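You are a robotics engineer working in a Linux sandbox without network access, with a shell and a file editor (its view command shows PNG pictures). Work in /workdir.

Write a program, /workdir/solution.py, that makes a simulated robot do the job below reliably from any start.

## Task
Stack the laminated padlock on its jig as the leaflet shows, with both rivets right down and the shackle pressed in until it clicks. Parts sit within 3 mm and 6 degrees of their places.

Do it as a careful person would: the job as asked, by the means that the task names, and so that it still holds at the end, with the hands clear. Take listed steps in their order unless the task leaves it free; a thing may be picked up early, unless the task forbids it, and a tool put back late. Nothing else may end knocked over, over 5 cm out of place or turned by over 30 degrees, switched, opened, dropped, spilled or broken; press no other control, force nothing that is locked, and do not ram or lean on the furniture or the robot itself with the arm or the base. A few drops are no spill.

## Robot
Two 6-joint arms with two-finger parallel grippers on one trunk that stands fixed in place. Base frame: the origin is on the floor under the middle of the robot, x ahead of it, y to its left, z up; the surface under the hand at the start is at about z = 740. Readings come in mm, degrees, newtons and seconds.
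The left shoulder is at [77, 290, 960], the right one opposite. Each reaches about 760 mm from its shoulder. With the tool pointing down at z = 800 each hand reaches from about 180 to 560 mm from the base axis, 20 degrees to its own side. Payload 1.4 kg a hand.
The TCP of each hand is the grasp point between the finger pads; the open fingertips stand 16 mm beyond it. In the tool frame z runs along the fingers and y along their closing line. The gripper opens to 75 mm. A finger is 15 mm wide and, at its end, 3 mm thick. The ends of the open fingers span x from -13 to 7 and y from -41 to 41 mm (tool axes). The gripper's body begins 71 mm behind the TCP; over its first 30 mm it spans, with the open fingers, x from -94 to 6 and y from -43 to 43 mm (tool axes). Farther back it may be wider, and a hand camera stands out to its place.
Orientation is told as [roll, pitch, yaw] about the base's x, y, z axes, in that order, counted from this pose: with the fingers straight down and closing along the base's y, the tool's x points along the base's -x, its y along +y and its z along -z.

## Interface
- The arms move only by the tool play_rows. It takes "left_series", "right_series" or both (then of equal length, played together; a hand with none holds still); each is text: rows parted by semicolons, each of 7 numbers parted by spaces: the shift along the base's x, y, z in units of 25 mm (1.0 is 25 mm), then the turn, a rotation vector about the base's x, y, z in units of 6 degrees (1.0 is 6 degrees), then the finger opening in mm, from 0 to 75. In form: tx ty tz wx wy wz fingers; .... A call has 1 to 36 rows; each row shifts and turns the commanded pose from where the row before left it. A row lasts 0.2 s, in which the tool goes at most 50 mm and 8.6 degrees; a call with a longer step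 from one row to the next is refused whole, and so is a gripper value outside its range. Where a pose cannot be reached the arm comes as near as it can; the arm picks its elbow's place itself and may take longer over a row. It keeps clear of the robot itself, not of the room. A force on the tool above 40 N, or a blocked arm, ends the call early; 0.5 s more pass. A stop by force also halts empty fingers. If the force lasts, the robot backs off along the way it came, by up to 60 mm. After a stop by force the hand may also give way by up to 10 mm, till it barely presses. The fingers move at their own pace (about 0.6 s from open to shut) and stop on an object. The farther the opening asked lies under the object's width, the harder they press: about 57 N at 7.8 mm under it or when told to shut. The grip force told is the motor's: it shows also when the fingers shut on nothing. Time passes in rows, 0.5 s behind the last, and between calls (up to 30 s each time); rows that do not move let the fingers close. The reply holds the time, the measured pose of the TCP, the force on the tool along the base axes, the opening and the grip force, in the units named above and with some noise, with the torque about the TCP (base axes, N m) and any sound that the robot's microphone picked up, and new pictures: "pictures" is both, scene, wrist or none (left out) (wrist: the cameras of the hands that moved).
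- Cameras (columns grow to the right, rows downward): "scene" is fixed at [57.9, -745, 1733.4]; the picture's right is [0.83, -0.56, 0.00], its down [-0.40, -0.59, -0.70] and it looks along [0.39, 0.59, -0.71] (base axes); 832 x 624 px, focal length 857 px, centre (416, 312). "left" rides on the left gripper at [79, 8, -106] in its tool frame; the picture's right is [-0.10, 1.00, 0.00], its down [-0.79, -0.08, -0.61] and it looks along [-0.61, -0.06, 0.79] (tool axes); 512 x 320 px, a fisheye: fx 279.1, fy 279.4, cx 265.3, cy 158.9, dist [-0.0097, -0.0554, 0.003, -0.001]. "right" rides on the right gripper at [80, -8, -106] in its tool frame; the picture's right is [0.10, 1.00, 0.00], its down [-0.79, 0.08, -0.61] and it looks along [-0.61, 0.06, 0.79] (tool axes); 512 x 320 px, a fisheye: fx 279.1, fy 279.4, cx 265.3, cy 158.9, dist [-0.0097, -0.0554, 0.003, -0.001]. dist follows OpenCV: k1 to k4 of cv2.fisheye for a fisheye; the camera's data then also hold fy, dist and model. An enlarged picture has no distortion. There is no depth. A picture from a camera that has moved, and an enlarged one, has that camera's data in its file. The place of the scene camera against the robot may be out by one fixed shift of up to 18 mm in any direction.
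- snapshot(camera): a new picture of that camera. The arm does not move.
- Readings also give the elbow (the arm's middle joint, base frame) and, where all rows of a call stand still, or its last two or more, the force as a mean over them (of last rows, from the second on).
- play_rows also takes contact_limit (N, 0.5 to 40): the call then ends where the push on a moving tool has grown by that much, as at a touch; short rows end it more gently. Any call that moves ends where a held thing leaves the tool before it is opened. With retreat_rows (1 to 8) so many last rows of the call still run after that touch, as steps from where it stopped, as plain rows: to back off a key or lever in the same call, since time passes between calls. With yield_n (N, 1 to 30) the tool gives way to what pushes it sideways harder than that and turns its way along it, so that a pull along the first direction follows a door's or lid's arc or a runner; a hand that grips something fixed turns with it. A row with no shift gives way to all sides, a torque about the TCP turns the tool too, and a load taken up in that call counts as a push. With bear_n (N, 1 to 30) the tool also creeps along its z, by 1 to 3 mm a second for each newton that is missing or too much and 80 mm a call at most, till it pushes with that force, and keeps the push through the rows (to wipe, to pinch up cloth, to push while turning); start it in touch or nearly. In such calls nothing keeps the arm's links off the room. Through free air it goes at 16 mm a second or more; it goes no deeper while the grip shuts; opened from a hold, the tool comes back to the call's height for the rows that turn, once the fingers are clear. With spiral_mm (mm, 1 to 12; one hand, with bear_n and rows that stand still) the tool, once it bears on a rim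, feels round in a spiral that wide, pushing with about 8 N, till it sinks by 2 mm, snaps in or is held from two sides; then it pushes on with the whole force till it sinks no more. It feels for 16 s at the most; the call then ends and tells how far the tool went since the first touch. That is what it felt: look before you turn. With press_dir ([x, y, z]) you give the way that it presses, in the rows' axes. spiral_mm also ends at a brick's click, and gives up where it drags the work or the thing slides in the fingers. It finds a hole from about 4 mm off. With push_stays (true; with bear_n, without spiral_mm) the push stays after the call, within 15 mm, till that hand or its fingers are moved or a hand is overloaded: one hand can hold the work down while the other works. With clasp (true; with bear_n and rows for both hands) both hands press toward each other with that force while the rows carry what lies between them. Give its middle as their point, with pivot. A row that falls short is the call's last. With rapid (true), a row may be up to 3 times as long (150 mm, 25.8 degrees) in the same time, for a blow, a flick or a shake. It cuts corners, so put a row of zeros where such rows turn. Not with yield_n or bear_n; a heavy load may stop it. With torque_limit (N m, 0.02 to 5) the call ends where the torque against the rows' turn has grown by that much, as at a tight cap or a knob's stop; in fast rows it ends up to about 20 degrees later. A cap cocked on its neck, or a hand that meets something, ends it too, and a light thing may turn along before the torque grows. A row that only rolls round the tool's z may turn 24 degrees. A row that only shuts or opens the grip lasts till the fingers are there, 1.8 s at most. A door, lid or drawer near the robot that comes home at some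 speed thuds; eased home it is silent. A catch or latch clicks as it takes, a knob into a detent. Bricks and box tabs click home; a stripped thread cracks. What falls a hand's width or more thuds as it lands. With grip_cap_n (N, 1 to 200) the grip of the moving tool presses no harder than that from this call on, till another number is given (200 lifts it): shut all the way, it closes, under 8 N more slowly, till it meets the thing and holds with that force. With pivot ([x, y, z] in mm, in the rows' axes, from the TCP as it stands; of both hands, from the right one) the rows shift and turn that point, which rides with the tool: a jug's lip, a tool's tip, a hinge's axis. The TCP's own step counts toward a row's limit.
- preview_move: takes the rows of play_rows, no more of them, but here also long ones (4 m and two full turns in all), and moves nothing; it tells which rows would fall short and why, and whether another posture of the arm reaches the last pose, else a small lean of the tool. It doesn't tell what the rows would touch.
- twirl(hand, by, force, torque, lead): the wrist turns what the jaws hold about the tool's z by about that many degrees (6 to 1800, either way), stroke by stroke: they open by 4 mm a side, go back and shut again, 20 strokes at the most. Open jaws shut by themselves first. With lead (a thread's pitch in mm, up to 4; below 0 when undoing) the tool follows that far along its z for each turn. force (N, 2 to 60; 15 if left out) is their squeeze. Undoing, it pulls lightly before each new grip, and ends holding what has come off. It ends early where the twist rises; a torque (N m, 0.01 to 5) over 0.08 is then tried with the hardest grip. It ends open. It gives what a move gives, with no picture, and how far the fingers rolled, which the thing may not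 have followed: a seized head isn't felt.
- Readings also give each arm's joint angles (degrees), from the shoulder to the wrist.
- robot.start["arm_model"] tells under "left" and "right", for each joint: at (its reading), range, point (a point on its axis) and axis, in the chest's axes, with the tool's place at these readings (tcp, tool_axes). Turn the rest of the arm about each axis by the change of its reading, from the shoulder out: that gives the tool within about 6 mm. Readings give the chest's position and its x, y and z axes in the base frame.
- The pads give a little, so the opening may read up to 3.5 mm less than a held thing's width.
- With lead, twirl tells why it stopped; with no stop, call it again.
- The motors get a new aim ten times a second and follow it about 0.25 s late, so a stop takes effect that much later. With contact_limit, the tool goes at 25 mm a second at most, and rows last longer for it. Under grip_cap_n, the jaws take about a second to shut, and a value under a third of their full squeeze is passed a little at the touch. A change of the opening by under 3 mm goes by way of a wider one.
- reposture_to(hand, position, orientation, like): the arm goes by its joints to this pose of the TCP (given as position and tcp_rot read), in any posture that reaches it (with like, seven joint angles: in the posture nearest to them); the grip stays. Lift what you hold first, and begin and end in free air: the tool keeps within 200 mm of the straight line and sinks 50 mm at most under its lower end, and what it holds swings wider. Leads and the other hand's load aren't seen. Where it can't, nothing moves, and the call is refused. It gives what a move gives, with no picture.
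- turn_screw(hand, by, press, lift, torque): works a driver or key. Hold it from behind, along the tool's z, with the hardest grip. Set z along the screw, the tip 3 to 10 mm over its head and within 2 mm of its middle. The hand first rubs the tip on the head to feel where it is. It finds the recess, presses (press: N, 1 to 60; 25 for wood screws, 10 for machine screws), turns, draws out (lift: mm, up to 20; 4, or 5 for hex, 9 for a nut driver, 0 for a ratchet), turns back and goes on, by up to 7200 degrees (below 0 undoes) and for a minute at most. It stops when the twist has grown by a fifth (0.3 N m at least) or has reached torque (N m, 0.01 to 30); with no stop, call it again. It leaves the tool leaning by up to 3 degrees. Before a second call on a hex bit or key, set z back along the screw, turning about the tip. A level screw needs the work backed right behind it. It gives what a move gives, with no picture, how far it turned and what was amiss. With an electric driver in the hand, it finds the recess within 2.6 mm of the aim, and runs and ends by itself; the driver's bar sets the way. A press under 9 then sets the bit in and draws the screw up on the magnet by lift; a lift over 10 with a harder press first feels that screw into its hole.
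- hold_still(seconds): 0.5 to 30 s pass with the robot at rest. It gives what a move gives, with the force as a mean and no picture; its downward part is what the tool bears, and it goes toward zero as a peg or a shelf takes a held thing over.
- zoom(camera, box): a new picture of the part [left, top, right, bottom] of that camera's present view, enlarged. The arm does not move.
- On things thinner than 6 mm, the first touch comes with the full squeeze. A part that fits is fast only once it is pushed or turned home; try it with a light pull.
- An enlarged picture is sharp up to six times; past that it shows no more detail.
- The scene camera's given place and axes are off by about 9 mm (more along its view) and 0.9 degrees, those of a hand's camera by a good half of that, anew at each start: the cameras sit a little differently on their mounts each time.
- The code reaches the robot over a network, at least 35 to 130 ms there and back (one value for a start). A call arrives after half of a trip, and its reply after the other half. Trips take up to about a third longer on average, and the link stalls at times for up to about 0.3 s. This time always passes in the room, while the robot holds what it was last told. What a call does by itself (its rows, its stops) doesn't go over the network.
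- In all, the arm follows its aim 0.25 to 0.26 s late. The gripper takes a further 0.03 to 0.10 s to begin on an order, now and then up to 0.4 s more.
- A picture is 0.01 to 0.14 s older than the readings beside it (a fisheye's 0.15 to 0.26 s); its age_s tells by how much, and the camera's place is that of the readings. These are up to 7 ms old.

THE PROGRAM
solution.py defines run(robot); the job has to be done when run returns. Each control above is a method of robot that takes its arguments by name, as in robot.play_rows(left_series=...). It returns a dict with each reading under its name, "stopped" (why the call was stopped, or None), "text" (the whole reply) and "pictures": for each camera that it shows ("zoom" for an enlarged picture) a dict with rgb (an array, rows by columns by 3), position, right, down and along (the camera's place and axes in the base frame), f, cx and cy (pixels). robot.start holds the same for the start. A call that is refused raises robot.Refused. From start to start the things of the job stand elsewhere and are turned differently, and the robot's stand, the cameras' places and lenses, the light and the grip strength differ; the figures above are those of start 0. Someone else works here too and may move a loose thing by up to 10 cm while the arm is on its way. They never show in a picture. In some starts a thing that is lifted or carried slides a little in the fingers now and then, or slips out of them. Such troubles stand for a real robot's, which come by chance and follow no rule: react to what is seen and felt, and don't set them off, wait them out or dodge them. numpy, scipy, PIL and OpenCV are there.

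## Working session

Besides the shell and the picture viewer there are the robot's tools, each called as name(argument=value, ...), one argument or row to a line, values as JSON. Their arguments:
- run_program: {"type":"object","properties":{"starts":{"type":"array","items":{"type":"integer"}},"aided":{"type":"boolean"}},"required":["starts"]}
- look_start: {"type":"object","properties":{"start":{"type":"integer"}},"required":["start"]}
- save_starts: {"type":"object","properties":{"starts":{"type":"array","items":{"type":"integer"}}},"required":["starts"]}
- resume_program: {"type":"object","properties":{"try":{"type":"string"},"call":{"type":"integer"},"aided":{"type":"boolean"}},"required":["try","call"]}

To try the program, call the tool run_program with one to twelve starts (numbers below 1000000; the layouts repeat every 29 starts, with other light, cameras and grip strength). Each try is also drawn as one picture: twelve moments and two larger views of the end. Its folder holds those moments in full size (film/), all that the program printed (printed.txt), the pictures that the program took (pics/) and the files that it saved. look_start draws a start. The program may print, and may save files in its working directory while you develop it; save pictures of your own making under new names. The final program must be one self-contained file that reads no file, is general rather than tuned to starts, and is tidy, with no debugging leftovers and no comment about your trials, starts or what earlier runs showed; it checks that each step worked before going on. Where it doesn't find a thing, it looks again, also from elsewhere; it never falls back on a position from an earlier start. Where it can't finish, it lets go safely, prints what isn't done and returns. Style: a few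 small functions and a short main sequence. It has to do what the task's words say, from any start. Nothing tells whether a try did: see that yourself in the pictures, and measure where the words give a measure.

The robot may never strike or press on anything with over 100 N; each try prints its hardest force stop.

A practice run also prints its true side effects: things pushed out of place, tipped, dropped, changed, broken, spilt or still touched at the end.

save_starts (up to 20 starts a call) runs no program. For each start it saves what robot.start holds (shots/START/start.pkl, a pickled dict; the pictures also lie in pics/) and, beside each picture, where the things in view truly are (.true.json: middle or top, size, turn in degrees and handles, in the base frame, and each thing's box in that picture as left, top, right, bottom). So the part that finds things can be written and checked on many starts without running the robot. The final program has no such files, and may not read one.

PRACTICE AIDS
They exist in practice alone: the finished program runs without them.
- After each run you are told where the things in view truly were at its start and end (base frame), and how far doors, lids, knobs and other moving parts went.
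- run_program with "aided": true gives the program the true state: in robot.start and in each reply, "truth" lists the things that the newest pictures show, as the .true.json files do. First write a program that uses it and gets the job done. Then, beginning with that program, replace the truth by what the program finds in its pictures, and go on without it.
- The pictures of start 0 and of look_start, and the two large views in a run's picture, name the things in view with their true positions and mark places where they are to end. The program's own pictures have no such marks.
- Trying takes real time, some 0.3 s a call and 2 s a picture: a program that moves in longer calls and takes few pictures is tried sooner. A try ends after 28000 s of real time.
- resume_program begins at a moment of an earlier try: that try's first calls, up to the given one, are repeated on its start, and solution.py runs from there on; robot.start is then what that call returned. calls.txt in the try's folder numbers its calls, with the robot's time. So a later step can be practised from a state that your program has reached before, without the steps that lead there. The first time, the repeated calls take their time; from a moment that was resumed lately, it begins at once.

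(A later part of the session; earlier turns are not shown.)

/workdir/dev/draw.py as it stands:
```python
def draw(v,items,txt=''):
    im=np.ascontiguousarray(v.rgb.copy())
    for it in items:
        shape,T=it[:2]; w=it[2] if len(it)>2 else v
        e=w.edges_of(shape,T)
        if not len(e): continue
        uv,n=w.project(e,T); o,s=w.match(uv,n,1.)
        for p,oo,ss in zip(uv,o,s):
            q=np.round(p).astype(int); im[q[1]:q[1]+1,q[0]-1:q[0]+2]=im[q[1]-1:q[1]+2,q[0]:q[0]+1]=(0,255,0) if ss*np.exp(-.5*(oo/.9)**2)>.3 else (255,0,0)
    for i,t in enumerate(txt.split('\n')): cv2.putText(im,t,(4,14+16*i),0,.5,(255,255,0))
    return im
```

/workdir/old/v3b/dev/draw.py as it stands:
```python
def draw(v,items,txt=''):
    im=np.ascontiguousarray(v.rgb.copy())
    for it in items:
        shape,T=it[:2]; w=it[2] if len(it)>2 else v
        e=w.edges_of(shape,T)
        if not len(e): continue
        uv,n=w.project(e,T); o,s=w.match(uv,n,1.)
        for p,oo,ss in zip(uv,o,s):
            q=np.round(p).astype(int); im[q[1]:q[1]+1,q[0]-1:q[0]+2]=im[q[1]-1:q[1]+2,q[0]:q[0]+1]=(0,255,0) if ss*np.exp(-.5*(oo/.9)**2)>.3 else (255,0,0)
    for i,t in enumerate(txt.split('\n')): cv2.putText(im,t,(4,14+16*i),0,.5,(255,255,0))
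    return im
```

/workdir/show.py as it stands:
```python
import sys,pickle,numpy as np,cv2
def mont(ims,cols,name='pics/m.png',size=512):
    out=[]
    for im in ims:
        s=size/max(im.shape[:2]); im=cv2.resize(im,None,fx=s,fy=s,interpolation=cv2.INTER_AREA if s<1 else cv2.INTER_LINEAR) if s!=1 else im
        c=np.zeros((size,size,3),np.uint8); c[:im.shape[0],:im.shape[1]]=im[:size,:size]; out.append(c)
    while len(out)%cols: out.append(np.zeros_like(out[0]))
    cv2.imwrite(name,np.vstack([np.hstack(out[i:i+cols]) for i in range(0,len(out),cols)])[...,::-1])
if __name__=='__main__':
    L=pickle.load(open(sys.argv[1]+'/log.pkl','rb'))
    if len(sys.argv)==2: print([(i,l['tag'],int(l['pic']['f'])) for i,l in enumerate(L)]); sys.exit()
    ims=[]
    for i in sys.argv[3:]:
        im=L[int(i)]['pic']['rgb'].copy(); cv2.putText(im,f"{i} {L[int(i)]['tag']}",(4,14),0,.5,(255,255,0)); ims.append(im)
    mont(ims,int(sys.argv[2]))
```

run_program(
  starts=[29,30,31,32,33,34,35,36,37,38,39,40],
  aided=true,
)

```text
start 29: the program ran to its end; ended at 1328 s after 635 calls; force stops 0; side effects: none; picture: runs/026_start29/film.png
truly, at the start (base frame, mm): keyhole plate middle [462.0, 70.0, 760.0], turned -90.0 degrees; core plate middle [462.0, 166.0, 760.0], turned -90.0 degrees; core plate middle [590.0, 70.0, 760.0], turned -90.0 degrees; core plate middle [526.0, 166.0, 760.0], turned -90.0 degrees; latch plate middle [590.0, 166.0, 760.0], turned -90.0 degrees; shackle plate middle [526.0, 70.0, 760.0], turned -90.0 degrees; lock cylinder middle [521.0, -189.0, 758.0], turned -115.0 degrees; locking bar middle [478.0, -208.0, 760.0], turned -86.0 degrees; rivet middle [476.0, -255.0, 765.0], turned -90.0 degrees; rivet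 middle [524.0, -255.0, 765.0], turned -90.0 degrees; shackle middle [562.0, -184.0, 780.0], turned -90.0 degrees; lock case middle [458.0, -384.0, 761.0], turned -86.0 degrees; dead bolt middle [536.0, -374.0, 757.0], turned -90.0 degrees; cover plate middle [608.0, -384.0, 759.0], turned -90.0 degrees
truly, at the end (base frame, mm): keyhole plate middle [462.0, 70.0, 760.0], turned -90.0 degrees; core plate middle [506.0, -47.0, 758.0], turned -90.0 degrees; core plate middle [506.0, -47.0, 763.0], turned -90.0 degrees; core plate middle [526.0, 166.0, 760.0], turned -90.0 degrees; latch plate middle [590.0, 166.0, 760.0], turned -90.0 degrees; shackle plate middle [526.0, 70.0, 760.0], turned -90.0 degrees; locking bar middle [478.0, -208.0, 760.0], turned -86.0 degrees; rivet middle [476.0, -255.0, 765.0], turned -90.0 degrees; rivet middle [524.0, -255.0, 765.0], turned -90.0 degrees; shackle middle [562.0, -184.0, 780.0], turned -90.0 degrees; dead bolt middle [536.0, -374.0, 757.0], turned -90.0 degrees; cover plate middle [608.0, -384.0, 759.0], turned -90.0 degrees; lock case middle [458.0, -384.0, 761.0], turned -86.0 degrees; bolt keep middle [536.0, -458.0, 758.0], turned -90.0 degrees; deadlock leaflet middle [795.0, -582.0, 873.0], turned -90.0 degrees; green lever middle [528.0, -723.0, 759.0], turned -90.0 degrees
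Trying again: the lock cylinder is not right down.
solution.py:1081: RuntimeWarning: invalid value encountered in arcsin
  yaw, roll = np.degrees([np.arctan2(-line[0], line[1]), np.arcsin(line[2])])
Trying again: the lock cylinder is not seen where it was.
Trying again: the lock cylinder is not seen where it was.
Trying again: the lock cylinder is not seen where it was.
Trying again: the lock cylinder is not seen where it was.
Trying again: the lock cylinder is not seen where it was.
Trying again: the lock cylinder is not seen where it was.
Trying again: the lock cylinder is not seen where it was.
Trying again: the lock cylinder is not seen where it was.
Trying again: the lock cylinder is not seen where it was.
Trying again: the lock cylinder is not seen where it was.
Trying again: the lock cylinder is not seen where it was.
Stopped: the lock cylinder could not be fitted. Not fitted: lock cylinder, core plate, core plate, latch plate, locking bar, shackle plate, rivet, rivet, shackle

start 30: the program ran to its end; ended at 1018 s after 443 calls; force stops 1, the hardest at 40 N; side effects: none; picture: runs/026_start30/film.png
truly, at the start (base frame, mm): keyhole plate middle [462.0, 70.0, 760.0], turned -90.0 degrees; core plate middle [465.0, 165.0, 760.0], turned -93.0 degrees; core plate middle [588.0, 75.0, 760.0], turned -86.0 degrees; core plate middle [526.0, 166.0, 760.0], turned -90.0 degrees; latch plate middle [590.0, 166.0, 760.0], turned -90.0 degrees; shackle plate middle [525.0, 64.0, 760.0], turned -89.0 degrees; lock cylinder middle [510.0, -208.0, 758.0], turned -99.0 degrees; locking bar middle [513.0, -165.0, 750.0], turned -88.0 degrees; rivet middle [476.0, -255.0, 765.0], turned -90.0 degrees; rivet middle [524.0, -255.0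, 765.0], turned -90.0 degrees; shackle middle [562.0, -184.0, 780.0], turned -90.0 degrees; lock case middle [458.0, -384.0, 761.0], turned -86.0 degrees; dead bolt middle [536.0, -374.0, 757.0], turned -90.0 degrees
truly, at the end (base frame, mm): keyhole plate middle [462.0, 70.0, 760.0], turned -90.0 degrees; core plate middle [505.0, -47.0, 758.0], turned -90.0 degrees; core plate middle [505.0, -47.0, 763.0], turned -90.0 degrees; core plate middle [526.0, 166.0, 760.0], turned -90.0 degrees; latch plate middle [590.0, 166.0, 760.0], turned -90.0 degrees; shackle plate middle [525.0, 64.0, 760.0], turned -89.0 degrees; lock cylinder middle [505.0, -47.0, 766.0], turned -104.0 degrees; locking bar middle [513.0, -165.0, 750.0], turned -88.0 degrees; rivet middle [476.0, -255.0, 765.0], turned -90.0 degrees; rivet middle [524.0, -255.0, 765.0], turned -90.0 degrees; shackle middle [562.0, -184.0, 780.0], turned -90.0 degrees; lock case middle [458.0, -384.0, 761.0], turned -86.0 degrees; dead bolt middle [536.0, -374.0, 757.0], turned -90.0 degrees; bolt keep middle [536.0, -458.0, 758.0], turned -90.0 degrees; cover plate middle [608.0, -384.0, 759.0], turned -90.0 degrees; padlock leaflet middle [749.0, -88.0, 873.0], turned -91.0 degrees
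Trying again: stopped in row 3 (left hand): the force on the tool passed its limit at 40 N (the readings are from after the stop); the commanded pose is now the measured one.
Trying again: the left arm cannot reach [500.00 -74.00 834.00].
Trying again: the lock cylinder is not right down.
Trying again: the lock cylinder is not seen where it was.
Trying again: the lock cylinder is not seen where it was.
Trying again: the lock cylinder is not seen where it was.
Trying again: the lock cylinder is not seen where it was.
Trying again: the lock cylinder is not seen where it was.
Trying again: the lock cylinder is not seen where it was.
Trying again: the lock cylinder is not seen where it was.
Trying again: the lock cylinder is not seen where it was.
Trying again: the lock cylinder is not seen where it was.
Trying again: the lock cylinder is not seen where it was.
Trying again: the lock cylinder is not seen where it was.
Stopped: the lock cylinder could not be fitted. Not fitted: lock cylinder, core plate, core plate, latch plate, locking bar, shackle plate, rivet, rivet, shackle

start 31: the program ran to its end; ended at 748 s after 351 calls; force stops 0; side effects: none; picture: runs/026_start31/film.png
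truly, at the start (base frame, mm): keyhole plate middle [462.0, 70.0, 760.0], turned -90.0 degrees; core plate middle [462.0, 163.0, 760.0], turned -88.0 degrees; core plate middle [591.0, 84.0, 760.0], turned -89.0 degrees; core plate middle [526.0, 166.0, 760.0], turned -90.0 degrees; latch plate middle [591.0, 169.0, 760.0], turned -93.0 degrees; shackle plate middle [523.0, 64.0, 760.0], turned -91.0 degrees; lock cylinder middle [518.0, -169.0, 758.0], turned -87.0 degrees; locking bar middle [492.0, -205.0, 750.0], turned -82.0 degrees; rivet middle [476.0, -255.0, 765.0], turned -90.0 degrees; rivet middle [524.0, -255.0, 765.0], turned -90.0 degrees; shackle middle [562.0, -184.0, 780.0], turned -90.0 degrees; lock case middle [458.0, -384.0, 761.0], turned -86.0 degrees; dead bolt middle [536.0, -374.0, 757.0], turned -90.0 degrees; cover plate middle [608.0, -384.0, 759.0], turned -90.0 degrees; bolt keep middle [536.0, -458.0, 758.0], turned -90.0 degrees
truly, at the end (base frame, mm): keyhole plate middle [462.0, 70.0, 760.0], turned -90.0 degrees; core plate middle [462.0, 163.0, 760.0], turned -88.0 degrees; core plate middle [505.0, -47.0, 758.0], turned -90.0 degrees; core plate middle [505.0, -47.0, 763.0], turned -90.0 degrees; latch plate middle [591.0, 169.0, 760.0], turned -93.0 degrees; shackle plate middle [523.0, 64.0, 760.0], turned -91.0 degrees; lock cylinder middle [505.0, -47.0, 766.0], turned -88.0 degrees; locking bar middle [492.0, -205.0, 750.0], turned -82.0 degrees; rivet middle [476.0, -255.0, 765.0], turned -90.0 degrees; rivet middle [524.0, -255.0, 765.0], turned -90.0 degrees; shackle middle [562.0, -184.0, 780.0], turned -90.0 degrees; lock case middle [458.0, -384.0, 761.0], turned -86.0 degrees; dead bolt middle [536.0,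 -374.0, 757.0], turned -90.0 degrees; bolt keep middle [536.0, -458.0, 758.0], turned -90.0 degrees; cover plate middle [608.0, -384.0, 759.0], turned -90.0 degrees
Trying again: the lock cylinder is not right down.
Stopped: the lock cylinder is not found. Not fitted: lock cylinder, core plate, core plate, latch plate, locking bar, shackle plate, rivet, rivet, shackle

start 32: the program ran to its end; ended at 1386 s after 574 calls; force stops 0; side effects: none; picture: runs/026_start32/film.png
truly, at the start (base frame, mm): keyhole plate middle [462.0, 70.0, 760.0], turned -90.0 degrees; core plate middle [462.0, 166.0, 760.0], turned -90.0 degrees; core plate middle [590.0, 70.0, 760.0], turned -90.0 degrees; core plate middle [523.0, 172.0, 760.0], turned -91.0 degrees; latch plate middle [590.0, 172.0, 760.0], turned -89.0 degrees; shackle plate middle [526.0, 70.0, 760.0], turned -90.0 degrees; lock cylinder middle [495.0, -168.0, 758.0], turned -80.0 degrees; locking bar middle [497.0, -213.0, 750.0], turned -100.0 degrees; rivet middle [524.0, -255.0, 765.0], turned -90.0 degrees; shackle middle [562.0, -184.0, 780.0], turned -90.0 degrees; lock case middle [458.0, -384.0, 761.0], turned -86.0 degrees; dead bolt middle [536.0, -374.0, 757.0], turned -90.0 degrees; bolt keep middle [536.0, -458.0, 758.0], turned -90.0 degrees; cover plate middle [608.0, -384.0, 759.0], turned -90.0 degrees
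truly, at the end (base frame, mm): keyhole plate middle [506.0, -47.0, 758.0], turned -90.0 degrees; core plate middle [506.0, -47.0, 768.0], turned -90.0 degrees; core plate middle [590.0, 70.0, 760.0], turned -90.0 degrees; core plate middle [506.0, -47.0, 763.0], turned -90.0 degrees; latch plate middle [590.0, 172.0, 760.0], turned -89.0 degrees; shackle plate middle [506.0, -47.0, 783.0], turned -90.0 degrees; locking bar middle [497.0, -213.0, 750.0], turned -100.0 degrees; rivet middle [476.0, -255.0, 765.0], turned -90.0 degrees; rivet middle [524.0, -255.0, 765.0], turned -90.0 degrees; shackle middle [562.0, -184.0, 780.0], turned -90.0 degrees; lock case middle [458.0, -384.0, 761.0], turned -86.0 degrees; dead bolt middle [536.0, -374.0, 757.0], turned -90.0 degrees; bolt keep middle [536.0, -458.0, 758.0], turned -90.0 degrees; cover plate middle [608.0, -384.0, 759.0], turned -90.0 degrees
Trying again: stopped in row 11 (left hand): the held thing left the tool; the commanded pose is now the measured one.
Trying again: the core plate is not right down.
Trying again: the core plate is not seen where it was.
Trying again: the core plate is not seen where it was.
Trying again: the core plate is not seen where it was.
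Trying again: the core plate is not seen where it was.
Trying again: the core plate is not seen where it was.
Trying again: the core plate is not seen where it was.
Trying again: the core plate is not seen where it was.
Trying again: the core plate is not seen where it was.
Trying again: the core plate is not seen where it was.
Trying again: the core plate is not seen where it was.
Trying again: the core plate is not seen where it was.
Stopped: the core plate could not be fitted. Not fitted: core plate, latch plate, locking bar, shackle plate, rivet, rivet, shackle

start 33: the program ran to its end; ended at 862 s after 382 calls; force stops 0; side effects: none; picture: runs/026_start33/film.png
truly, at the start (base frame, mm): keyhole plate middle [462.0, 70.0, 760.0], turned -90.0 degrees; core plate middle [462.0, 166.0, 760.0], turned -90.0 degrees; core plate middle [590.0, 70.0, 760.0], turned -90.0 degrees; core plate middle [526.0, 166.0, 760.0], turned -90.0 degrees; latch plate middle [590.0, 166.0, 760.0], turned -90.0 degrees; shackle plate middle [528.0, 64.0, 760.0], turned -86.0 degrees; lock cylinder middle [509.0, -170.0, 758.0], turned -71.0 degrees; locking bar middle [505.0, -223.0, 750.0], turned -86.0 degrees; rivet middle [476.0, -255.0, 765.0], turned -90.0 degrees; rivet middle [524.0, -255.0, 765.0], turned -90.0 degrees; shackle middle [562.0, -184.0, 780.0], turned -90.0 degrees; lock case middle [458.0, -384.0, 761.0], turned -86.0 degrees; dead bolt middle [536.0, -374.0, 757.0], turned -90.0 degrees; cover plate middle [608.0, -384.0, 759.0], turned -90.0 degrees; bolt keep middle [536.0, -458.0, 758.0], turned -90.0 degrees
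truly, at the end (base frame, mm): keyhole plate middle [462.0, 70.0, 760.0], turned -90.0 degrees; core plate middle [506.0, -47.0, 758.0], turned -90.0 degrees; core plate middle [590.0, 70.0, 760.0], turned -90.0 degrees; core plate middle [505.0, -47.0, 763.0], turned -90.0 degrees; latch plate middle [590.0, 166.0, 760.0], turned -90.0 degrees; shackle plate middle [528.0, 64.0, 760.0], turned -86.0 degrees; lock cylinder middle [505.0, -47.0, 766.0], turned -66.0 degrees; locking bar middle [505.0, -223.0, 750.0], turned -86.0 degrees; rivet middle [476.0, -255.0, 765.0], turned -90.0 degrees; rivet middle [524.0, -255.0, 765.0], turned -90.0 degrees; shackle middle [562.0, -184.0, 780.0], turned -90.0 degrees; lock case middle [458.0, -384.0, 761.0], turned -86.0 degrees; dead bolt middle [536.0, -374.0, 757.0], turned -90.0 degrees; bolt keep middle [536.0, -458.0, 758.0], turned -90.0 degrees; cover plate middle [608.0, -384.0, 759.0], turned -90.0 degrees
Trying again: the lock cylinder is not right down.
Trying again: the lock cylinder is not seen where it was.
Trying again: the lock cylinder is not seen where it was.
Trying again: the lock cylinder is not seen where it was.
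Trying again: the lock cylinder is not seen where it was.
Trying again: the lock cylinder is not seen where it was.
Trying again: the lock cylinder is not seen where it was.
Trying again: the lock cylinder is not seen where it was.
Trying again: the lock cylinder is not seen where it was.
Trying again: the lock cylinder is not seen where it was.
Trying again: the lock cylinder is not seen where it was.
Trying again: the lock cylinder is not seen where it was.
Stopped: the lock cylinder could not be fitted. Not fitted: lock cylinder, core plate, core plate, latch plate, locking bar, shackle plate, rivet, rivet, shackle

start 34: the program ran to its end; ended at 2856 s after 2451 calls; force stops 0; side effects: none; picture: runs/026_start34/film.png
truly, at the start (base frame, mm): keyhole plate middle [462.0, 70.0, 760.0], turned -90.0 degrees; core plate middle [461.0, 156.0, 760.0], turned -87.0 degrees; core plate middle [590.0, 70.0, 760.0], turned -90.0 degrees; core plate middle [526.0, 166.0, 760.0], turned -90.0 degrees; latch plate middle [590.0, 166.0, 760.0], turned -90.0 degrees; shackle plate middle [528.0, 66.0, 760.0], turned -94.0 degrees; lock cylinder middle [488.0, -161.0, 758.0], turned -97.0 degrees; locking bar middle [513.0, -203.0, 750.0], turned -61.0 degrees; rivet middle [476.0, -255.0, 765.0], turned -90.0 degrees; rivet middle [524.0, -255.0, 765.0], turned -90.0 degrees; shackle middle [562.0, -184.0, 780.0], turned -90.0 degrees; lock case middle [458.0, -384.0, 761.0], turned -86.0 degrees; dead bolt middle [536.0, -374.0, 757.0], turned -90.0 degrees
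truly, at the end (base frame, mm): keyhole plate middle [506.0, -47.0, 758.0], turned -90.0 degrees; core plate middle [507.0, -47.0, 763.0], turned -90.0 degrees; core plate middle [590.0, 70.0, 760.0], turned -90.0 degrees; core plate middle [507.0, -47.0, 768.0], turned -90.0 degrees; latch plate middle [590.0, 166.0, 760.0], turned -90.0 degrees; shackle plate middle [506.0, -47.0, 783.0], turned -90.0 degrees; lock cylinder middle [507.0, -46.0, 771.0], turned -96.0 degrees; locking bar middle [513.0, -203.0, 750.0], turned -61.0 degrees; rivet middle [476.0, -255.0, 765.0], turned -90.0 degrees; rivet middle [524.0, -255.0, 765.0], turned -90.0 degrees; shackle middle [562.0, -184.0, 780.0], turned -90.0 degrees; lock case middle [458.0, -384.0, 761.0], turned -86.0 degrees; dead bolt middle [536.0, -374.0, 757.0], turned -90.0 degrees; bolt keep middle [536.0, -458.0, 758.0], turned -90.0 degrees; cover plate middle [608.0, -384.0, 759.0], turned -90.0 degrees
Trying again: the core plate is not right down.
Trying again: the core plate does not go in.
Trying again: the core plate does not go in.
Trying again: the core plate does not go in.
Trying again: the core plate does not go in.
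Trying again: the core plate does not go in.
Trying again: the core plate does not go in.
Trying again: the core plate does not go in.
Trying again: the core plate does not go in.
Trying again: the core plate does not go in.
Trying again: the core plate does not go in.
Trying again: the core plate is not right down.
Stopped: the core plate could not be fitted. Not fitted: core plate, latch plate, locking bar, shackle plate, rivet, rivet, shackle

start 35: the program ran to its end; ended at 812 s after 623 calls; force stops 0; side effects: none; picture: runs/026_start35/film.png
truly, at the start (base frame, mm): keyhole plate middle [464.0, 85.0, 760.0], turned -94.0 degrees; core plate middle [462.0, 166.0, 760.0], turned -90.0 degrees; core plate middle [590.0, 70.0, 760.0], turned -90.0 degrees; core plate middle [526.0, 166.0, 760.0], turned -90.0 degrees; latch plate middle [590.0, 166.0, 760.0], turned -90.0 degrees; shackle plate middle [525.0, 86.0, 760.0], turned -92.0 degrees; lock cylinder middle [531.0, -191.0, 758.0], turned -119.0 degrees; locking bar middle [574.0, -247.0, 750.0], turned -95.0 degrees; rivet middle [476.0, -255.0, 765.0], turned -90.0 degrees; rivet middle [524.0, -255.0, 765.0], turned -90.0 degrees; shackle middle [562.0, -184.0, 780.0], turned -90.0 degrees; lock case middle [458.0, -384.0, 761.0], turned -86.0 degrees; dead bolt middle [536.0, -374.0, 757.0], turned -90.0 degrees; cover plate middle [608.0, -384.0, 759.0], turned -90.0 degrees
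truly, at the end (base frame, mm): keyhole plate middle [506.0, -48.0, 758.0], turned -91.0 degrees; core plate middle [506.0, -47.0, 763.0], turned -90.0 degrees; core plate middle [506.0, -47.0, 773.0], turned -90.0 degrees; core plate middle [506.0, -47.0, 768.0], turned -90.0 degrees; latch plate middle [506.0, -47.0, 778.0], turned -90.0 degrees; shackle plate middle [507.0, -47.0, 784.0], turned -90.0 degrees; lock cylinder middle [506.0, -47.0, 771.0], turned -123.0 degrees; locking bar middle [506.0, -47.0, 778.0], turned -89.0 degrees; rivet middle [497.0, -22.0, 773.0], turned -89.0 degrees; rivet middle [516.0, -72.0, 773.0], turned -90.0 degrees; shackle middle [507.0, -47.0, 793.0], turned -90.0 degrees; lock case middle [458.0, -384.0, 761.0], turned -86.0 degrees; dead bolt middle [536.0, -374.0, 757.0], turned -90.0 degrees; bolt keep middle [536.0, -458.0, 758.0], turned -90.0 degrees; cover plate middle [608.0, -384.0, 759.0], turned -90.0 degrees
Trying again: stopped in row 11 (left hand): the held thing left the tool; the commanded pose is now the measured one.

start 36: the program ran to its end; ended at 656 s after 499 calls; force stops 0; side effects: none; picture: runs/026_start36/film.png
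truly, at the start (base frame, mm): keyhole plate middle [462.0, 81.0, 760.0], turned -94.0 degrees; core plate middle [462.0, 166.0, 760.0], turned -90.0 degrees; core plate middle [587.0, 79.0, 760.0], turned -90.0 degrees; core plate middle [523.0, 165.0, 760.0], turned -90.0 degrees; latch plate middle [590.0, 166.0, 760.0], turned -90.0 degrees; shackle plate middle [526.0, 70.0, 760.0], turned -90.0 degrees; lock cylinder middle [517.0, -212.0, 758.0], turned -68.0 degrees; locking bar middle [564.0, -245.0, 750.0], turned -125.0 degrees; rivet middle [476.0, -255.0, 765.0], turned -90.0 degrees; rivet middle [524.0, -255.0, 765.0], turned -90.0 degrees; shackle middle [562.0, -184.0, 780.0], turned -90.0 degrees; lock case middle [458.0, -384.0, 761.0], turned -86.0 degrees; dead bolt middle [536.0, -374.0, 757.0], turned -90.0 degrees; cover plate middle [608.0, -384.0, 759.0], turned -90.0 degrees; bolt keep middle [536.0, -458.0, 758.0], turned -90.0 degrees
truly, at the end (base frame, mm): keyhole plate middle [506.0, -47.0, 758.0], turned -90.0 degrees; core plate middle [506.0, -47.0, 768.0], turned -90.0 degrees; core plate middle [506.0, -47.0, 773.0], turned -90.0 degrees; core plate middle [506.0, -47.0, 763.0], turned -90.0 degrees; latch plate middle [506.0, -47.0, 778.0], turned -90.0 degrees; shackle plate middle [506.0, -47.0, 784.0], turned -90.0 degrees; lock cylinder middle [506.0, -47.0, 771.0], turned -69.0 degrees; rivet middle [497.0, -22.0, 773.0], turned -90.0 degrees; rivet middle [516.0, -72.0, 773.0], turned -90.0 degrees; shackle middle [506.0, -47.0, 793.0], turned -90.0 degrees; lock case middle [458.0, -384.0, 761.0], turned -86.0 degrees; dead bolt middle [536.0, -374.0, 757.0], turned -90.0 degrees; bolt keep middle [536.0, -458.0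, 758.0], turned -90.0 degrees; cover plate middle [608.0, -384.0, 759.0], turned -90.0 degrees
Trying again: stopped in row 9 (left hand): the held thing left the tool; the commanded pose is now the measured one.

start 37: the program ran to its end; ended at 576 s after 416 calls; force stops 0; side effects: none; picture: runs/026_start37/film.png
truly, at the start (base frame, mm): keyhole plate middle [462.0, 70.0, 760.0], turned -90.0 degrees; core plate middle [462.0, 166.0, 760.0], turned -90.0 degrees; core plate middle [590.0, 70.0, 760.0], turned -90.0 degrees; core plate middle [526.0, 166.0, 760.0], turned -90.0 degrees; latch plate middle [590.0, 166.0, 760.0], turned -90.0 degrees; shackle plate middle [526.0, 70.0, 760.0], turned -90.0 degrees; lock cylinder middle [516.0, -198.0, 758.0], turned -110.0 degrees; locking bar middle [473.0, -164.0, 750.0], turned -83.0 degrees; rivet middle [476.0, -255.0, 765.0], turned -90.0 degrees; rivet middle [524.0, -255.0, 765.0], turned -90.0 degrees; shackle middle [562.0, -184.0, 780.0], turned -90.0 degrees; lock case middle [458.0, -384.0, 761.0], turned -86.0 degrees; dead bolt middle [536.0, -374.0, 757.0], turned -90.0 degrees
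truly, at the end (base frame, mm): keyhole plate middle [506.0, -47.0, 758.0], turned -90.0 degrees; core plate middle [506.0, -47.0, 763.0], turned -90.0 degrees; core plate middle [506.0, -48.0, 768.0], turned -90.0 degrees; core plate middle [506.0, -47.0, 773.0], turned -90.0 degrees; latch plate middle [506.0, -47.0, 778.0], turned -90.0 degrees; shackle plate middle [506.0, -48.0, 784.0], turned -90.0 degrees; lock cylinder middle [506.0, -47.0, 771.0], turned -103.0 degrees; locking bar middle [506.0, -48.0, 778.0], turned -90.0 degrees; rivet middle [496.0, -22.0, 773.0], turned -90.0 degrees; rivet middle [515.0, -72.0, 773.0], turned -90.0 degrees; shackle middle [506.0, -48.0, 793.0], turned -90.0 degrees; lock case middle [458.0, -384.0, 761.0], turned -86.0 degrees; dead bolt middle [536.0, -374.0, 757.0], turned -90.0 degrees; bolt keep middle [536.0, -458.0, 758.0], turned -90.0 degrees; cover plate middle [608.0, -384.0, 759.0], turned -90.0 degrees

start 38: the program ran to its end; ended at 557 s after 470 calls; force stops 0; side effects: none; picture: runs/026_start38/film.png
truly, at the start (base frame, mm): keyhole plate middle [463.0, 64.0, 760.0], turned -87.0 degrees; core plate middle [462.0, 166.0, 760.0], turned -90.0 degrees; core plate middle [589.0, 65.0, 760.0], turned -84.0 degrees; core plate middle [526.0, 166.0, 760.0], turned -90.0 degrees; latch plate middle [589.0, 149.0, 760.0], turned -89.0 degrees; shackle plate middle [526.0, 70.0, 760.0], turned -90.0 degrees; lock cylinder middle [520.0, -188.0, 758.0], turned -98.0 degrees; locking bar middle [481.0, -188.0, 755.0], turned -88.0 degrees; rivet middle [476.0, -255.0, 765.0], turned -90.0 degrees; rivet middle [524.0, -255.0, 765.0], turned -90.0 degrees; shackle middle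 [562.0, -184.0, 780.0], turned -90.0 degrees; lock case middle [458.0, -384.0, 761.0], turned -86.0 degrees; dead bolt middle [536.0, -374.0, 757.0], turned -90.0 degrees
truly, at the end (base frame, mm): keyhole plate middle [506.0, -47.0, 758.0], turned -90.0 degrees; core plate middle [506.0, -47.0, 768.0], turned -90.0 degrees; core plate middle [506.0, -47.0, 773.0], turned -90.0 degrees; core plate middle [506.0, -47.0, 763.0], turned -90.0 degrees; latch plate middle [506.0, -47.0, 778.0], turned -90.0 degrees; shackle plate middle [506.0, -47.0, 784.0], turned -90.0 degrees; lock cylinder middle [506.0, -47.0, 771.0], turned -96.0 degrees; locking bar middle [506.0, -48.0, 778.0], turned -90.0 degrees; rivet middle [497.0, -23.0, 773.0], turned -80.0 degrees; rivet middle [516.0, -72.0, 773.0], turned -79.0 degrees; shackle middle [506.0, -48.0, 793.0], turned -90.0 degrees; lock case middle [458.0, -384.0, 761.0], turned -86.0 degrees; dead bolt middle [536.0, -374.0, 757.0], turned -90.0 degrees; bolt keep middle [536.0, -458.0, 758.0], turned -90.0 degrees; cover plate middle [608.0, -384.0, 759.0], turned -90.0 degrees

start 39: the program ran to its end; ended at 1140 s after 508 calls; force stops 0; side effects: none; picture: runs/026_start39/film.png
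truly, at the start (base frame, mm): keyhole plate middle [462.0, 70.0, 760.0], turned -90.0 degrees; core plate middle [462.0, 166.0, 760.0], turned -90.0 degrees; core plate middle [590.0, 70.0, 760.0], turned -90.0 degrees; core plate middle [523.0, 164.0, 760.0], turned -84.0 degrees; latch plate middle [590.0, 166.0, 760.0], turned -90.0 degrees; shackle plate middle [526.0, 70.0, 760.0], turned -90.0 degrees; lock cylinder middle [516.0, -168.0, 758.0], turned -61.0 degrees; locking bar middle [476.0, -207.0, 760.0], turned -90.0 degrees; rivet middle [476.0, -255.0, 765.0], turned -90.0 degrees; rivet middle [524.0, -255.0, 765.0], turned -90.0 degrees; shackle middle [562.0, -184.0, 780.0], turned -90.0 degrees; lock case middle [458.0, -384.0, 761.0], turned -86.0 degrees; dead bolt middle [536.0, -374.0, 757.0], turned -90.0 degrees
truly, at the end (base frame, mm): keyhole plate middle [462.0, 70.0, 760.0], turned -90.0 degrees; core plate middle [506.0, -48.0, 758.0], turned -90.0 degrees; core plate middle [590.0, 70.0, 760.0], turned -90.0 degrees; core plate middle [506.0, -47.0, 763.0], turned -90.0 degrees; latch plate middle [590.0, 166.0, 760.0], turned -90.0 degrees; shackle plate middle [526.0, 70.0, 760.0], turned -90.0 degrees; lock cylinder middle [506.0, -48.0, 769.0], turned -66.0 degrees; locking bar middle [476.0, -207.0, 760.0], turned -90.0 degrees; rivet middle [476.0, -255.0, 765.0], turned -90.0 degrees; shackle middle [562.0, -184.0, 780.0], turned -90.0 degrees; lock case middle [458.0, -384.0, 761.0], turned -86.0 degrees; dead bolt middle [536.0, -374.0, 757.0], turned -90.0 degrees; bolt keep middle [536.0, -458.0, 758.0], turned -90.0 degrees; cover plate middle [608.0, -384.0, 759.0], turned -90.0 degrees; white lever middle [466.0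, -723.0, 759.0], turned -90.0 degrees
Trying again: the lock cylinder is not right down.
Trying again: the lock cylinder is not seen where it was.
Stopped: the lock cylinder is not found. Not fitted: lock cylinder, core plate, core plate, latch plate, locking bar, shackle plate, rivet, rivet, shackle

start 40: the program ran to its end; ended at 2228 s after 1079 calls; force stops 0; side effects: none; picture: runs/026_start40/film.png
truly, at the start (base frame, mm): keyhole plate middle [461.0, 61.0, 760.0], turned -93.0 degrees; core plate middle [464.0, 153.0, 760.0], turned -86.0 degrees; core plate middle [590.0, 70.0, 760.0], turned -90.0 degrees; core plate middle [525.0, 162.0, 760.0], turned -87.0 degrees; latch plate middle [587.0, 155.0, 760.0], turned -90.0 degrees; shackle plate middle [526.0, 70.0, 760.0], turned -90.0 degrees; lock cylinder middle [514.0, -159.0, 758.0], turned -91.0 degrees; locking bar middle [521.0, -207.0, 750.0], turned -84.0 degrees; rivet middle [476.0, -255.0, 765.0], turned -90.0 degrees; rivet middle [524.0, -255.0, 765.0], turned -90.0 degrees; shackle middle [562.0, -184.0, 780.0], turned -90.0 degrees; lock case middle [458.0, -384.0, 761.0], turned -86.0 degrees; dead bolt middle [536.0, -374.0, 757.0], turned -90.0 degrees
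truly, at the end (base frame, mm): keyhole plate middle [461.0, 61.0, 760.0], turned -93.0 degrees; core plate middle [506.0, -47.0, 758.0], turned -90.0 degrees; core plate middle [590.0, 70.0, 760.0], turned -90.0 degrees; core plate middle [506.0, -47.0, 763.0], turned -90.0 degrees; latch plate middle [587.0, 155.0, 760.0], turned -90.0 degrees; shackle plate middle [526.0, 70.0, 760.0], turned -90.0 degrees; lock cylinder middle [505.0, -47.0, 766.0], turned -81.0 degrees; locking bar middle [521.0, -207.0, 750.0], turned -84.0 degrees; rivet middle [476.0, -255.0, 765.0], turned -90.0 degrees; rivet middle [524.0, -255.0, 765.0], turned -90.0 degrees; shackle middle [562.0, -184.0, 780.0], turned -90.0 degrees; bolt keep middle [536.0, -458.0, 758.0], turned -90.0 degrees; lock case middle [458.0, -384.0, 761.0], turned -86.0 degrees; dead bolt middle [536.0, -374.0, 757.0], turned -90.0 degrees; white lever middle [466.0, -723.0, 759.0], turned -90.0 degrees; green lever middle [528.0, -723.0, 759.0], turned -90.0 degrees
Trying again: the lock cylinder is not right down.
Trying again: the lock cylinder is not seen where it was.
solution.py:1081: RuntimeWarning: invalid value encountered in arcsin
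  yaw, roll = np.degrees([np.arctan2(-line[0], line[1]), np.arcsin(line[2])])
Trying again: the lock cylinder is not seen where it was.
Trying again: the lock cylinder is not seen where it was.
Trying again: the lock cylinder is not seen where it was.
Trying again: the lock cylinder is not seen where it was.
Trying again: the lock cylinder is not seen where it was.
Trying again: the lock cylinder is not seen where it was.
Stopped: the lock cylinder is not found. Not fitted: lock cylinder, core plate, core plate, latch plate, locking bar, shackle plate, rivet, rivet, shackle
```

```bash
cd /workdir && for s in 29 32 34; do echo == $s; awk '/=== STEP/{exit} 1' runs/026_start$s/log.txt | grep -E 'PIC|sightings' | sed -E 's/ +/ /g' | cut -c1-200 | head -22; done; diff <(sed -n '/^def sightings/,/^def scrutinise/p' old/v3a/dev/p5_spot.py 2>/dev/null || sed -n '/^def sightings/,/^def scrutinise/p' old/v3a/p5_spot.py) <(sed -n '/^def sightings/,/^def scrutinise/p' dev/p5_spot.py); ls old/v3a
```

```text
== 29
[1] PIC 0 self 0.85 [ 1.67 -4.26 3.45 0.14 0.09 -0.18]
[2] PIC 1 self 0.81 [-3.63 4.28 1.64 -0.01 0.18 0.11]
[4] PIC 2 jig 0.78 [518.02 -53.79 757.02 -2.74 -2.13 4.16]
[4] PIC 3 plate tray 0.82 [523.59 111.75 752.43 0.05 1.20 4.09]
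[5] PIC 4 overlook
[5] sightings [([464.0, 60.0, 760.0], 0.62)]
[6] PIC 5 keyhole plate 0.61 [463.97 59.55 760.37] tilt 0 TRUE [462.0, 70.0, 760.0] yaw -90.0 tilt 0 z [758.0, 763.0]
[6] sightings [([464.0, 60.0, 760.0], 0.47), ([456.0, 60.0, 773.0], 0.4), ([458.0, 59.0, 769.0], 0.49), ([455.0, 59.0, 775.0], 0.47), ([458.0, 156.0, 758.0], 0.57), ([514.0, 156.0, 774.0], 0.38), ([45
[7] PIC 6 keyhole plate 0.71 [457.93 155.35 758.30] tilt 1 TRUE [462.0, 70.0, 760.0] yaw -90.0 tilt 0 z [758.0, 763.0]
[7] sightings [([521.0, 159.0, 760.0], 0.62), ([591.0, 69.0, 760.0], 0.55)]
[8] PIC 7 core plate 0.64 [520.12 158.96 760.51] tilt 1 TRUE [526.0, 166.0, 760.0] yaw -90.0 tilt 0 z [758.0, 763.0]
[9] PIC 8 core plate 0.70 [590.43 68.55 760.37] tilt 0 TRUE [590.0, 70.0, 760.0] yaw -90.0 tilt 0 z [758.0, 763.0]
[9] sightings [([521.0, 159.0, 760.0], 0.62)]
[10] PIC 9 core plate 0.65 [520.15 158.95 760.50] tilt 1 TRUE [526.0, 166.0, 760.0] yaw -90.0 tilt 0 z [758.0, 763.0]
[10] sightings [([456.0, 154.0, 763.0], 0.19), ([521.0, 163.0, 766.0], 0.08), ([656.0, -9.0, 744.0], 0.01), ([639.0, -27.0, 744.0], 0.01), ([413.0, 21.0, 744.0], 0.02), ([654.0, 96.0, 744.0], 0.04)]
[11] PIC 10 core plate 0.17 [455.12 153.00 763.90] tilt 2 TRUE [462.0, 166.0, 760.0] yaw -90.0 tilt 0 z [758.0, 763.0]
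[11] sightings [([464.0, 60.0, 760.0], 0.36), ([456.0, 60.0, 773.0], 0.38), ([517.0, 62.0, 779.0], 0.35), ([458.0, 59.0, 769.0], 0.39), ([455.0, 59.0, 775.0], 0.38), ([517.0, 65.0, 778.0], 0.35), ([58
[12] PIC 11 core plate 0.52 [584.44 163.68 759.55] tilt 1 TRUE [526.0, 166.0, 760.0] yaw -90.0 tilt 0 z [758.0, 763.0]
[13] PIC 12 core plate 0.49 [583.39 163.15 760.49] tilt 1 TRUE [526.0, 166.0, 760.0] yaw -90.0 tilt 0 z [758.0, 763.0]
[14] PIC 13 core plate 0.34 [464.65 59.38 756.39] tilt 11 TRUE [462.0, 166.0, 760.0] yaw -90.0 tilt 0 z [758.0, 763.0]
[14] sightings [([572.0, 168.0, 764.0], 0.07), ([510.0, 152.0, 766.0], 0.1), ([579.0, 74.0, 765.0], 0.09), ([457.0, 150.0, 763.0], 0.08), ([565.0, 185.0, 762.0], 0.11), ([592.0, 183.0, 765.0], 0.04)]
[14] sightings [([464.0, 60.0, 760.0], 0.37), ([456.0, 60.0, 773.0], 0.38), ([458.0, 59.0, 769.0], 0.4), ([517.0, 62.0, 779.0], 0.35), ([455.0, 59.0, 775.0], 0.39), ([517.0, 65.0, 778.0], 0.35), ([462
== 32
[1] PIC 0 self 0.85 [ 2.12 -5.28 -6.54 -0.03 0.02 0.06]
[2] PIC 1 self 0.71 [ 1.32 0.00 -5.11 0.64 0.30 -0.40]
[4] PIC 2 jig 0.76 [505.46 -48.97 750.45 -1.44 -0.10 1.04]
[4] PIC 3 plate tray 0.79 [520.74 115.45 750.83 0.32 1.10 1.05]
[5] PIC 4 overlook
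[5] sightings [([459.0, 67.0, 760.0], 0.63)]
[6] PIC 5 keyhole plate 0.69 [458.51 67.04 760.37] tilt 0 TRUE [462.0, 70.0, 760.0] yaw -90.0 tilt 0 z [758.0, 763.0]
[6] sightings [([457.0, 162.0, 760.0], 0.6), ([517.0, 169.0, 760.0], 0.62), ([586.0, 69.0, 760.0], 0.53)]
[7] PIC 6 core plate 0.70 [516.79 168.80 760.62] tilt 1 TRUE [523.0, 172.0, 760.0] yaw -91.0 tilt 0 z [758.0, 763.0]
[7] sightings [([457.0, 162.0, 760.0], 0.6), ([586.0, 69.0, 760.0], 0.53)]
[8] PIC 7 core plate 0.70 [456.64 162.08 760.64] tilt 1 TRUE [462.0, 166.0, 760.0] yaw -90.0 tilt 0 z [758.0, 763.0]
[8] sightings [([586.0, 69.0, 760.0], 0.53), ([615.0, 55.0, 750.0], 0.11), ([611.0, 87.0, 750.0], 0.18)]
[9] PIC 8 core plate 0.61 [585.65 69.16 760.38] tilt 0 TRUE [590.0, 70.0, 760.0] yaw -90.0 tilt 0 z [758.0, 763.0]
[10] PIC 9 core plate 0.14 [610.59 86.52 750.40] tilt 0 TRUE [590.0, 70.0, 760.0] yaw -90.0 tilt 0 z [758.0, 763.0]
[10] sightings [([586.0, 69.0, 760.0], 0.54), ([523.0, 68.0, 759.0], 0.55), ([586.0, 69.0, 761.0], 0.54), ([586.0, 69.0, 760.0], 0.54), ([585.0, 171.0, 759.0], 0.51), ([512.0, 69.0, 777.0], 0.36), ([5
[11] PIC 10 core plate 0.65 [523.19 67.66 759.07] tilt 0 TRUE [590.0, 70.0, 760.0] yaw -90.0 tilt 0 z [758.0, 763.0]
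[11] sightings [([584.0, 171.0, 760.0], 0.55)]
[12] PIC 11 latch plate 0.61 [583.96 169.97 760.63] tilt 1 TRUE [590.0, 172.0, 760.0] yaw -89.0 tilt 0 z [758.0, 763.0]
[12] sightings [([585.0, 171.0, 759.0], 0.56), ([586.0, 69.0, 760.0], 0.48), ([585.0, 171.0, 760.0], 0.56), ([586.0, 172.0, 758.0], 0.56), ([586.0, 69.0, 761.0], 0.48), ([585.0, 171.0, 759.0], 0.56), 
[13] PIC 12 latch plate 0.63 [585.14 170.26 759.40] tilt 1 TRUE [590.0, 172.0, 760.0] yaw -89.0 tilt 0 z [758.0, 763.0]
[14] PIC 13 latch plate 0.63 [585.06 170.25 759.46] tilt 1 TRUE [590.0, 172.0, 760.0] yaw -89.0 tilt 0 z [758.0, 763.0]
[15] PIC 14 latch plate 0.63 [585.03 170.19 759.51] tilt 1 TRUE [590.0, 172.0, 760.0] yaw -89.0 tilt 0 z [758.0, 763.0]
== 34
[1] PIC 0 self 0.82 [ 0.50 -1.24 -7.50 -0.31 0.12 0.12]
[2] PIC 1 self 0.72 [-2.17 -3.60 -5.16 -0.55 -0.03 0.39]
[4] PIC 2 jig 0.79 [516.63 -46.31 753.72 -0.20 -2.54 2.60]
[4] PIC 3 plate tray 0.81 [526.37 118.85 752.62 0.38 1.19 2.73]
[5] PIC 4 overlook
[5] sightings [([466.0, 68.0, 760.0], 0.61)]
[6] PIC 5 keyhole plate 0.70 [465.52 68.30 760.37] tilt 0 TRUE [462.0, 70.0, 760.0] yaw -90.0 tilt 0 z [758.0, 763.0]
[6] sightings [([461.0, 153.0, 760.0], 0.65), ([525.0, 166.0, 760.0], 0.61), ([593.0, 74.0, 760.0], 0.56)]
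[7] PIC 6 core plate 0.70 [460.96 153.72 760.57] tilt 1 TRUE [461.0, 156.0, 760.0] yaw -87.0 tilt 0 z [758.0, 763.0]
[7] sightings [([525.0, 166.0, 760.0], 0.61), ([593.0, 74.0, 760.0], 0.56)]
[8] PIC 7 core plate 0.73 [524.60 166.78 760.56] tilt 1 TRUE [526.0, 166.0, 760.0] yaw -90.0 tilt 0 z [758.0, 763.0]
[8] sightings [([593.0, 74.0, 760.0], 0.56), ([594.0, 54.0, 760.0], 0.21), ([617.0, 92.0, 750.0], 0.14)]
[9] PIC 8 core plate 0.56 [592.95 74.64 760.38] tilt 0 TRUE [590.0, 70.0, 760.0] yaw -90.0 tilt 0 z [758.0, 763.0]
[10] PIC 9 core plate 0.19 [594.09 54.65 760.40] tilt 0 TRUE [590.0, 70.0, 760.0] yaw -90.0 tilt 0 z [758.0, 763.0]
[10] sightings [([593.0, 74.0, 760.0], 0.56), ([533.0, 68.0, 759.0], 0.6), ([593.0, 74.0, 760.0], 0.56), ([533.0, 68.0, 759.0], 0.6), ([589.0, 170.0, 760.0], 0.5), ([593.0, 74.0, 760.0], 0.56), ([589.
[11] PIC 10 core plate 0.66 [533.49 68.22 758.69] tilt 1 TRUE [590.0, 70.0, 760.0] yaw -90.0 tilt 0 z [758.0, 763.0]
[11] sightings [([588.0, 170.0, 760.0], 0.54)]
[12] PIC 11 latch plate 0.60 [588.13 170.02 760.60] tilt 1 TRUE [590.0, 166.0, 760.0] yaw -90.0 tilt 0 z [758.0, 763.0]
[12] sightings [([589.0, 170.0, 760.0], 0.56), ([593.0, 74.0, 760.0], 0.49), ([589.0, 170.0, 760.0], 0.56), ([589.0, 170.0, 760.0], 0.56), ([593.0, 74.0, 760.0], 0.49), ([590.0, 170.0, 759.0], 0.57), 
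[13] PIC 12 latch plate 0.63 [589.99 170.88 758.85] tilt 1 TRUE [590.0, 166.0, 760.0] yaw -90.0 tilt 0 z [758.0, 763.0]
[14] PIC 13 latch plate 0.62 [589.17 170.47 759.60] tilt 0 TRUE [590.0, 166.0, 760.0] yaw -90.0 tilt 0 z [758.0, 763.0]
[15] PIC 14 latch plate 0.63 [589.24 170.51 759.55] tilt 0 TRUE [590.0, 166.0, 760.0] yaw -90.0 tilt 0 z [758.0, 763.0]
2,4c2,4
<     """The likeliest poses of a part that lies loose within reach of middle."""
<     for finder in [colour_matches] * (part.top < 20) + [outline_matches] * (part.lying > 0):
<         fits = [seek_part(view, part, landed(view, part, T, solids), LEVEL, 2) for T in finder(view, part, TABLE + 12, middle, reach)]
---
>     """The likeliest poses of a part that lies loose within reach of middle: first upright, then fallen."""
>     def likeliest(found, give):
>         fits = [seek_loose(view, part, landed(view, part, T, solids), give, 2) for T, _ in leading(found, 10)]
6c6,12
<         yield from [T for T, quality in sorted(fits, key=lambda found: -found[1])[:3] if quality > .15]
---
>         return [T for T, quality in leading(fits, 3) if quality > .15]
> 
>     if part.top < 20:
>         yield from likeliest(colour_matches(view, part, TABLE + 12, middle, reach), LEVEL)
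>     tiles = plan_about(middle + reach / 3, 0, reach, reach / 1.499).reshape(-1, 3)
>     found = [match for tile in tiles for match in outline_matches(view, part, TABLE + 15, tile, reach / 3)]
>     yield from likeliest(found, LEVEL if part.lying else ANY_WAY)
base0.py
dbg.py
draw.py
e1.py
e2.py
e3.py
e4.py
e5.py
e6.py
e7.py
e8.py
jbase.py
p0_head.py
p1_geom.py
p2_fit.py
p3_shapes.py
p4_hand.py
p5_spot.py
p6_bench.py
p7_work.py
```

```bash
cd /workdir && cat lib.py && cat t15.py && ls runs | sed 's/_start.*//' | uniq -c | tail -14
```

```text
import pickle,sys,time,glob,os
for f in ('p0_head','p1_geom','p2_fit','p3_shapes','p4_hand','p5_spot','p6_bench','p7_work'): exec(open(f'dev/{f}.py').read())
from show import mont
from replay import Fake,picture
np.set_printoptions(precision=2,suppress=True,linewidth=200)
exec(open('dev/draw.py').read())
LOG=[False]; DRAWN=[]; SHOWN=[]
def log(*a):
    if LOG[0]: print(*a)
def show(view,items,title,*more):
    log('PIC',title,*more); SHOWN.append((view,list(items),title)); del SHOWN[:-30]
def truth(*a): return ''
def sound(r): return ''
FAKES={}
def restore(run,w):
    d=f'runs/{run}'
    if d not in FAKES: f=Fake(d); FAKES[d]=(f,Bench(f))
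    f,b=FAKES[d]; f.n=w['n']; s=copy.deepcopy(w['state']); b.stack=[b.things[i] for i in s["stack"]]
    for t,T in zip(b.things,s['things']): t.T=T
    for h,dd in zip((b.left,b.right),s['hands']):
        h.__dict__.update(dd); h.__dict__.setdefault("drift",np.zeros(6)); h.part=None if dd['part'] is None else b.things[dd['part']]
    return b,getattr(b,w['side']),b.things[w['part']],f
def watches(run):
    return pickle.load(open(f'runs/{run}/watch.pkl','rb'))
def true_things(f):
    tr=f.R[f.n-1][2].get('truth') or []
    return tr['things'] if isinstance(tr,dict) else tr
def sabotage(*a): pass
def view_at(f,n,T):
    v=View(picture(f.d,f.idx[n+1])); v.T=T; return v
# wide search pictures: candidates for dropped parts
from lib import *
def finds(run):
    return [w for w in watches(run) if w['name']=='find' and w['n']>30 and w['state']['things'][w['part']] is not None]
def case(run,w):
    b,h,p,f=restore(run,w); v=view_at(f,w['wide'],w['viewT']).past([s.at(h.T) for s in gripper_solids(75)],1.)
    h.look=lambda pts:v; SHOWN.clear(); t=time.time(); f.n=w['n']; tr=[x for x in true_things(f) if x['name']==p.name]
    ok=b.find_part(h,v,p,w['middle'],150,w['seats'])
    print(run,w['pic'],p.name,ok,'%.0fs'%(time.time()-t),[s[2][-4:] for s in SHOWN],apply(p.T,p.middle).round(),'tilt %.0f'%tilt_of(p.T)); del h.look
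    return draw(v,[it for s in SHOWN for it in s[1]])
if __name__=='__main__':
    LOG[0]=len(sys.argv)>1; ims=[]
    for run,pics in (('022_start1',[76]),('023_start6',[47,49]),('023_start8',[205,207]),('023_start10',[122,124])):
        for w in finds(run):
            if w['pic'] in pics: ims.append(case(run,w))
    mont(ims,4,size=500)
      1 013
      1 014
      2 015
      1 016
      1 017
      8 018
      8 019
     12 020
      2 021
     12 022
      6 023
      4 024
      3 025
     12 026
```

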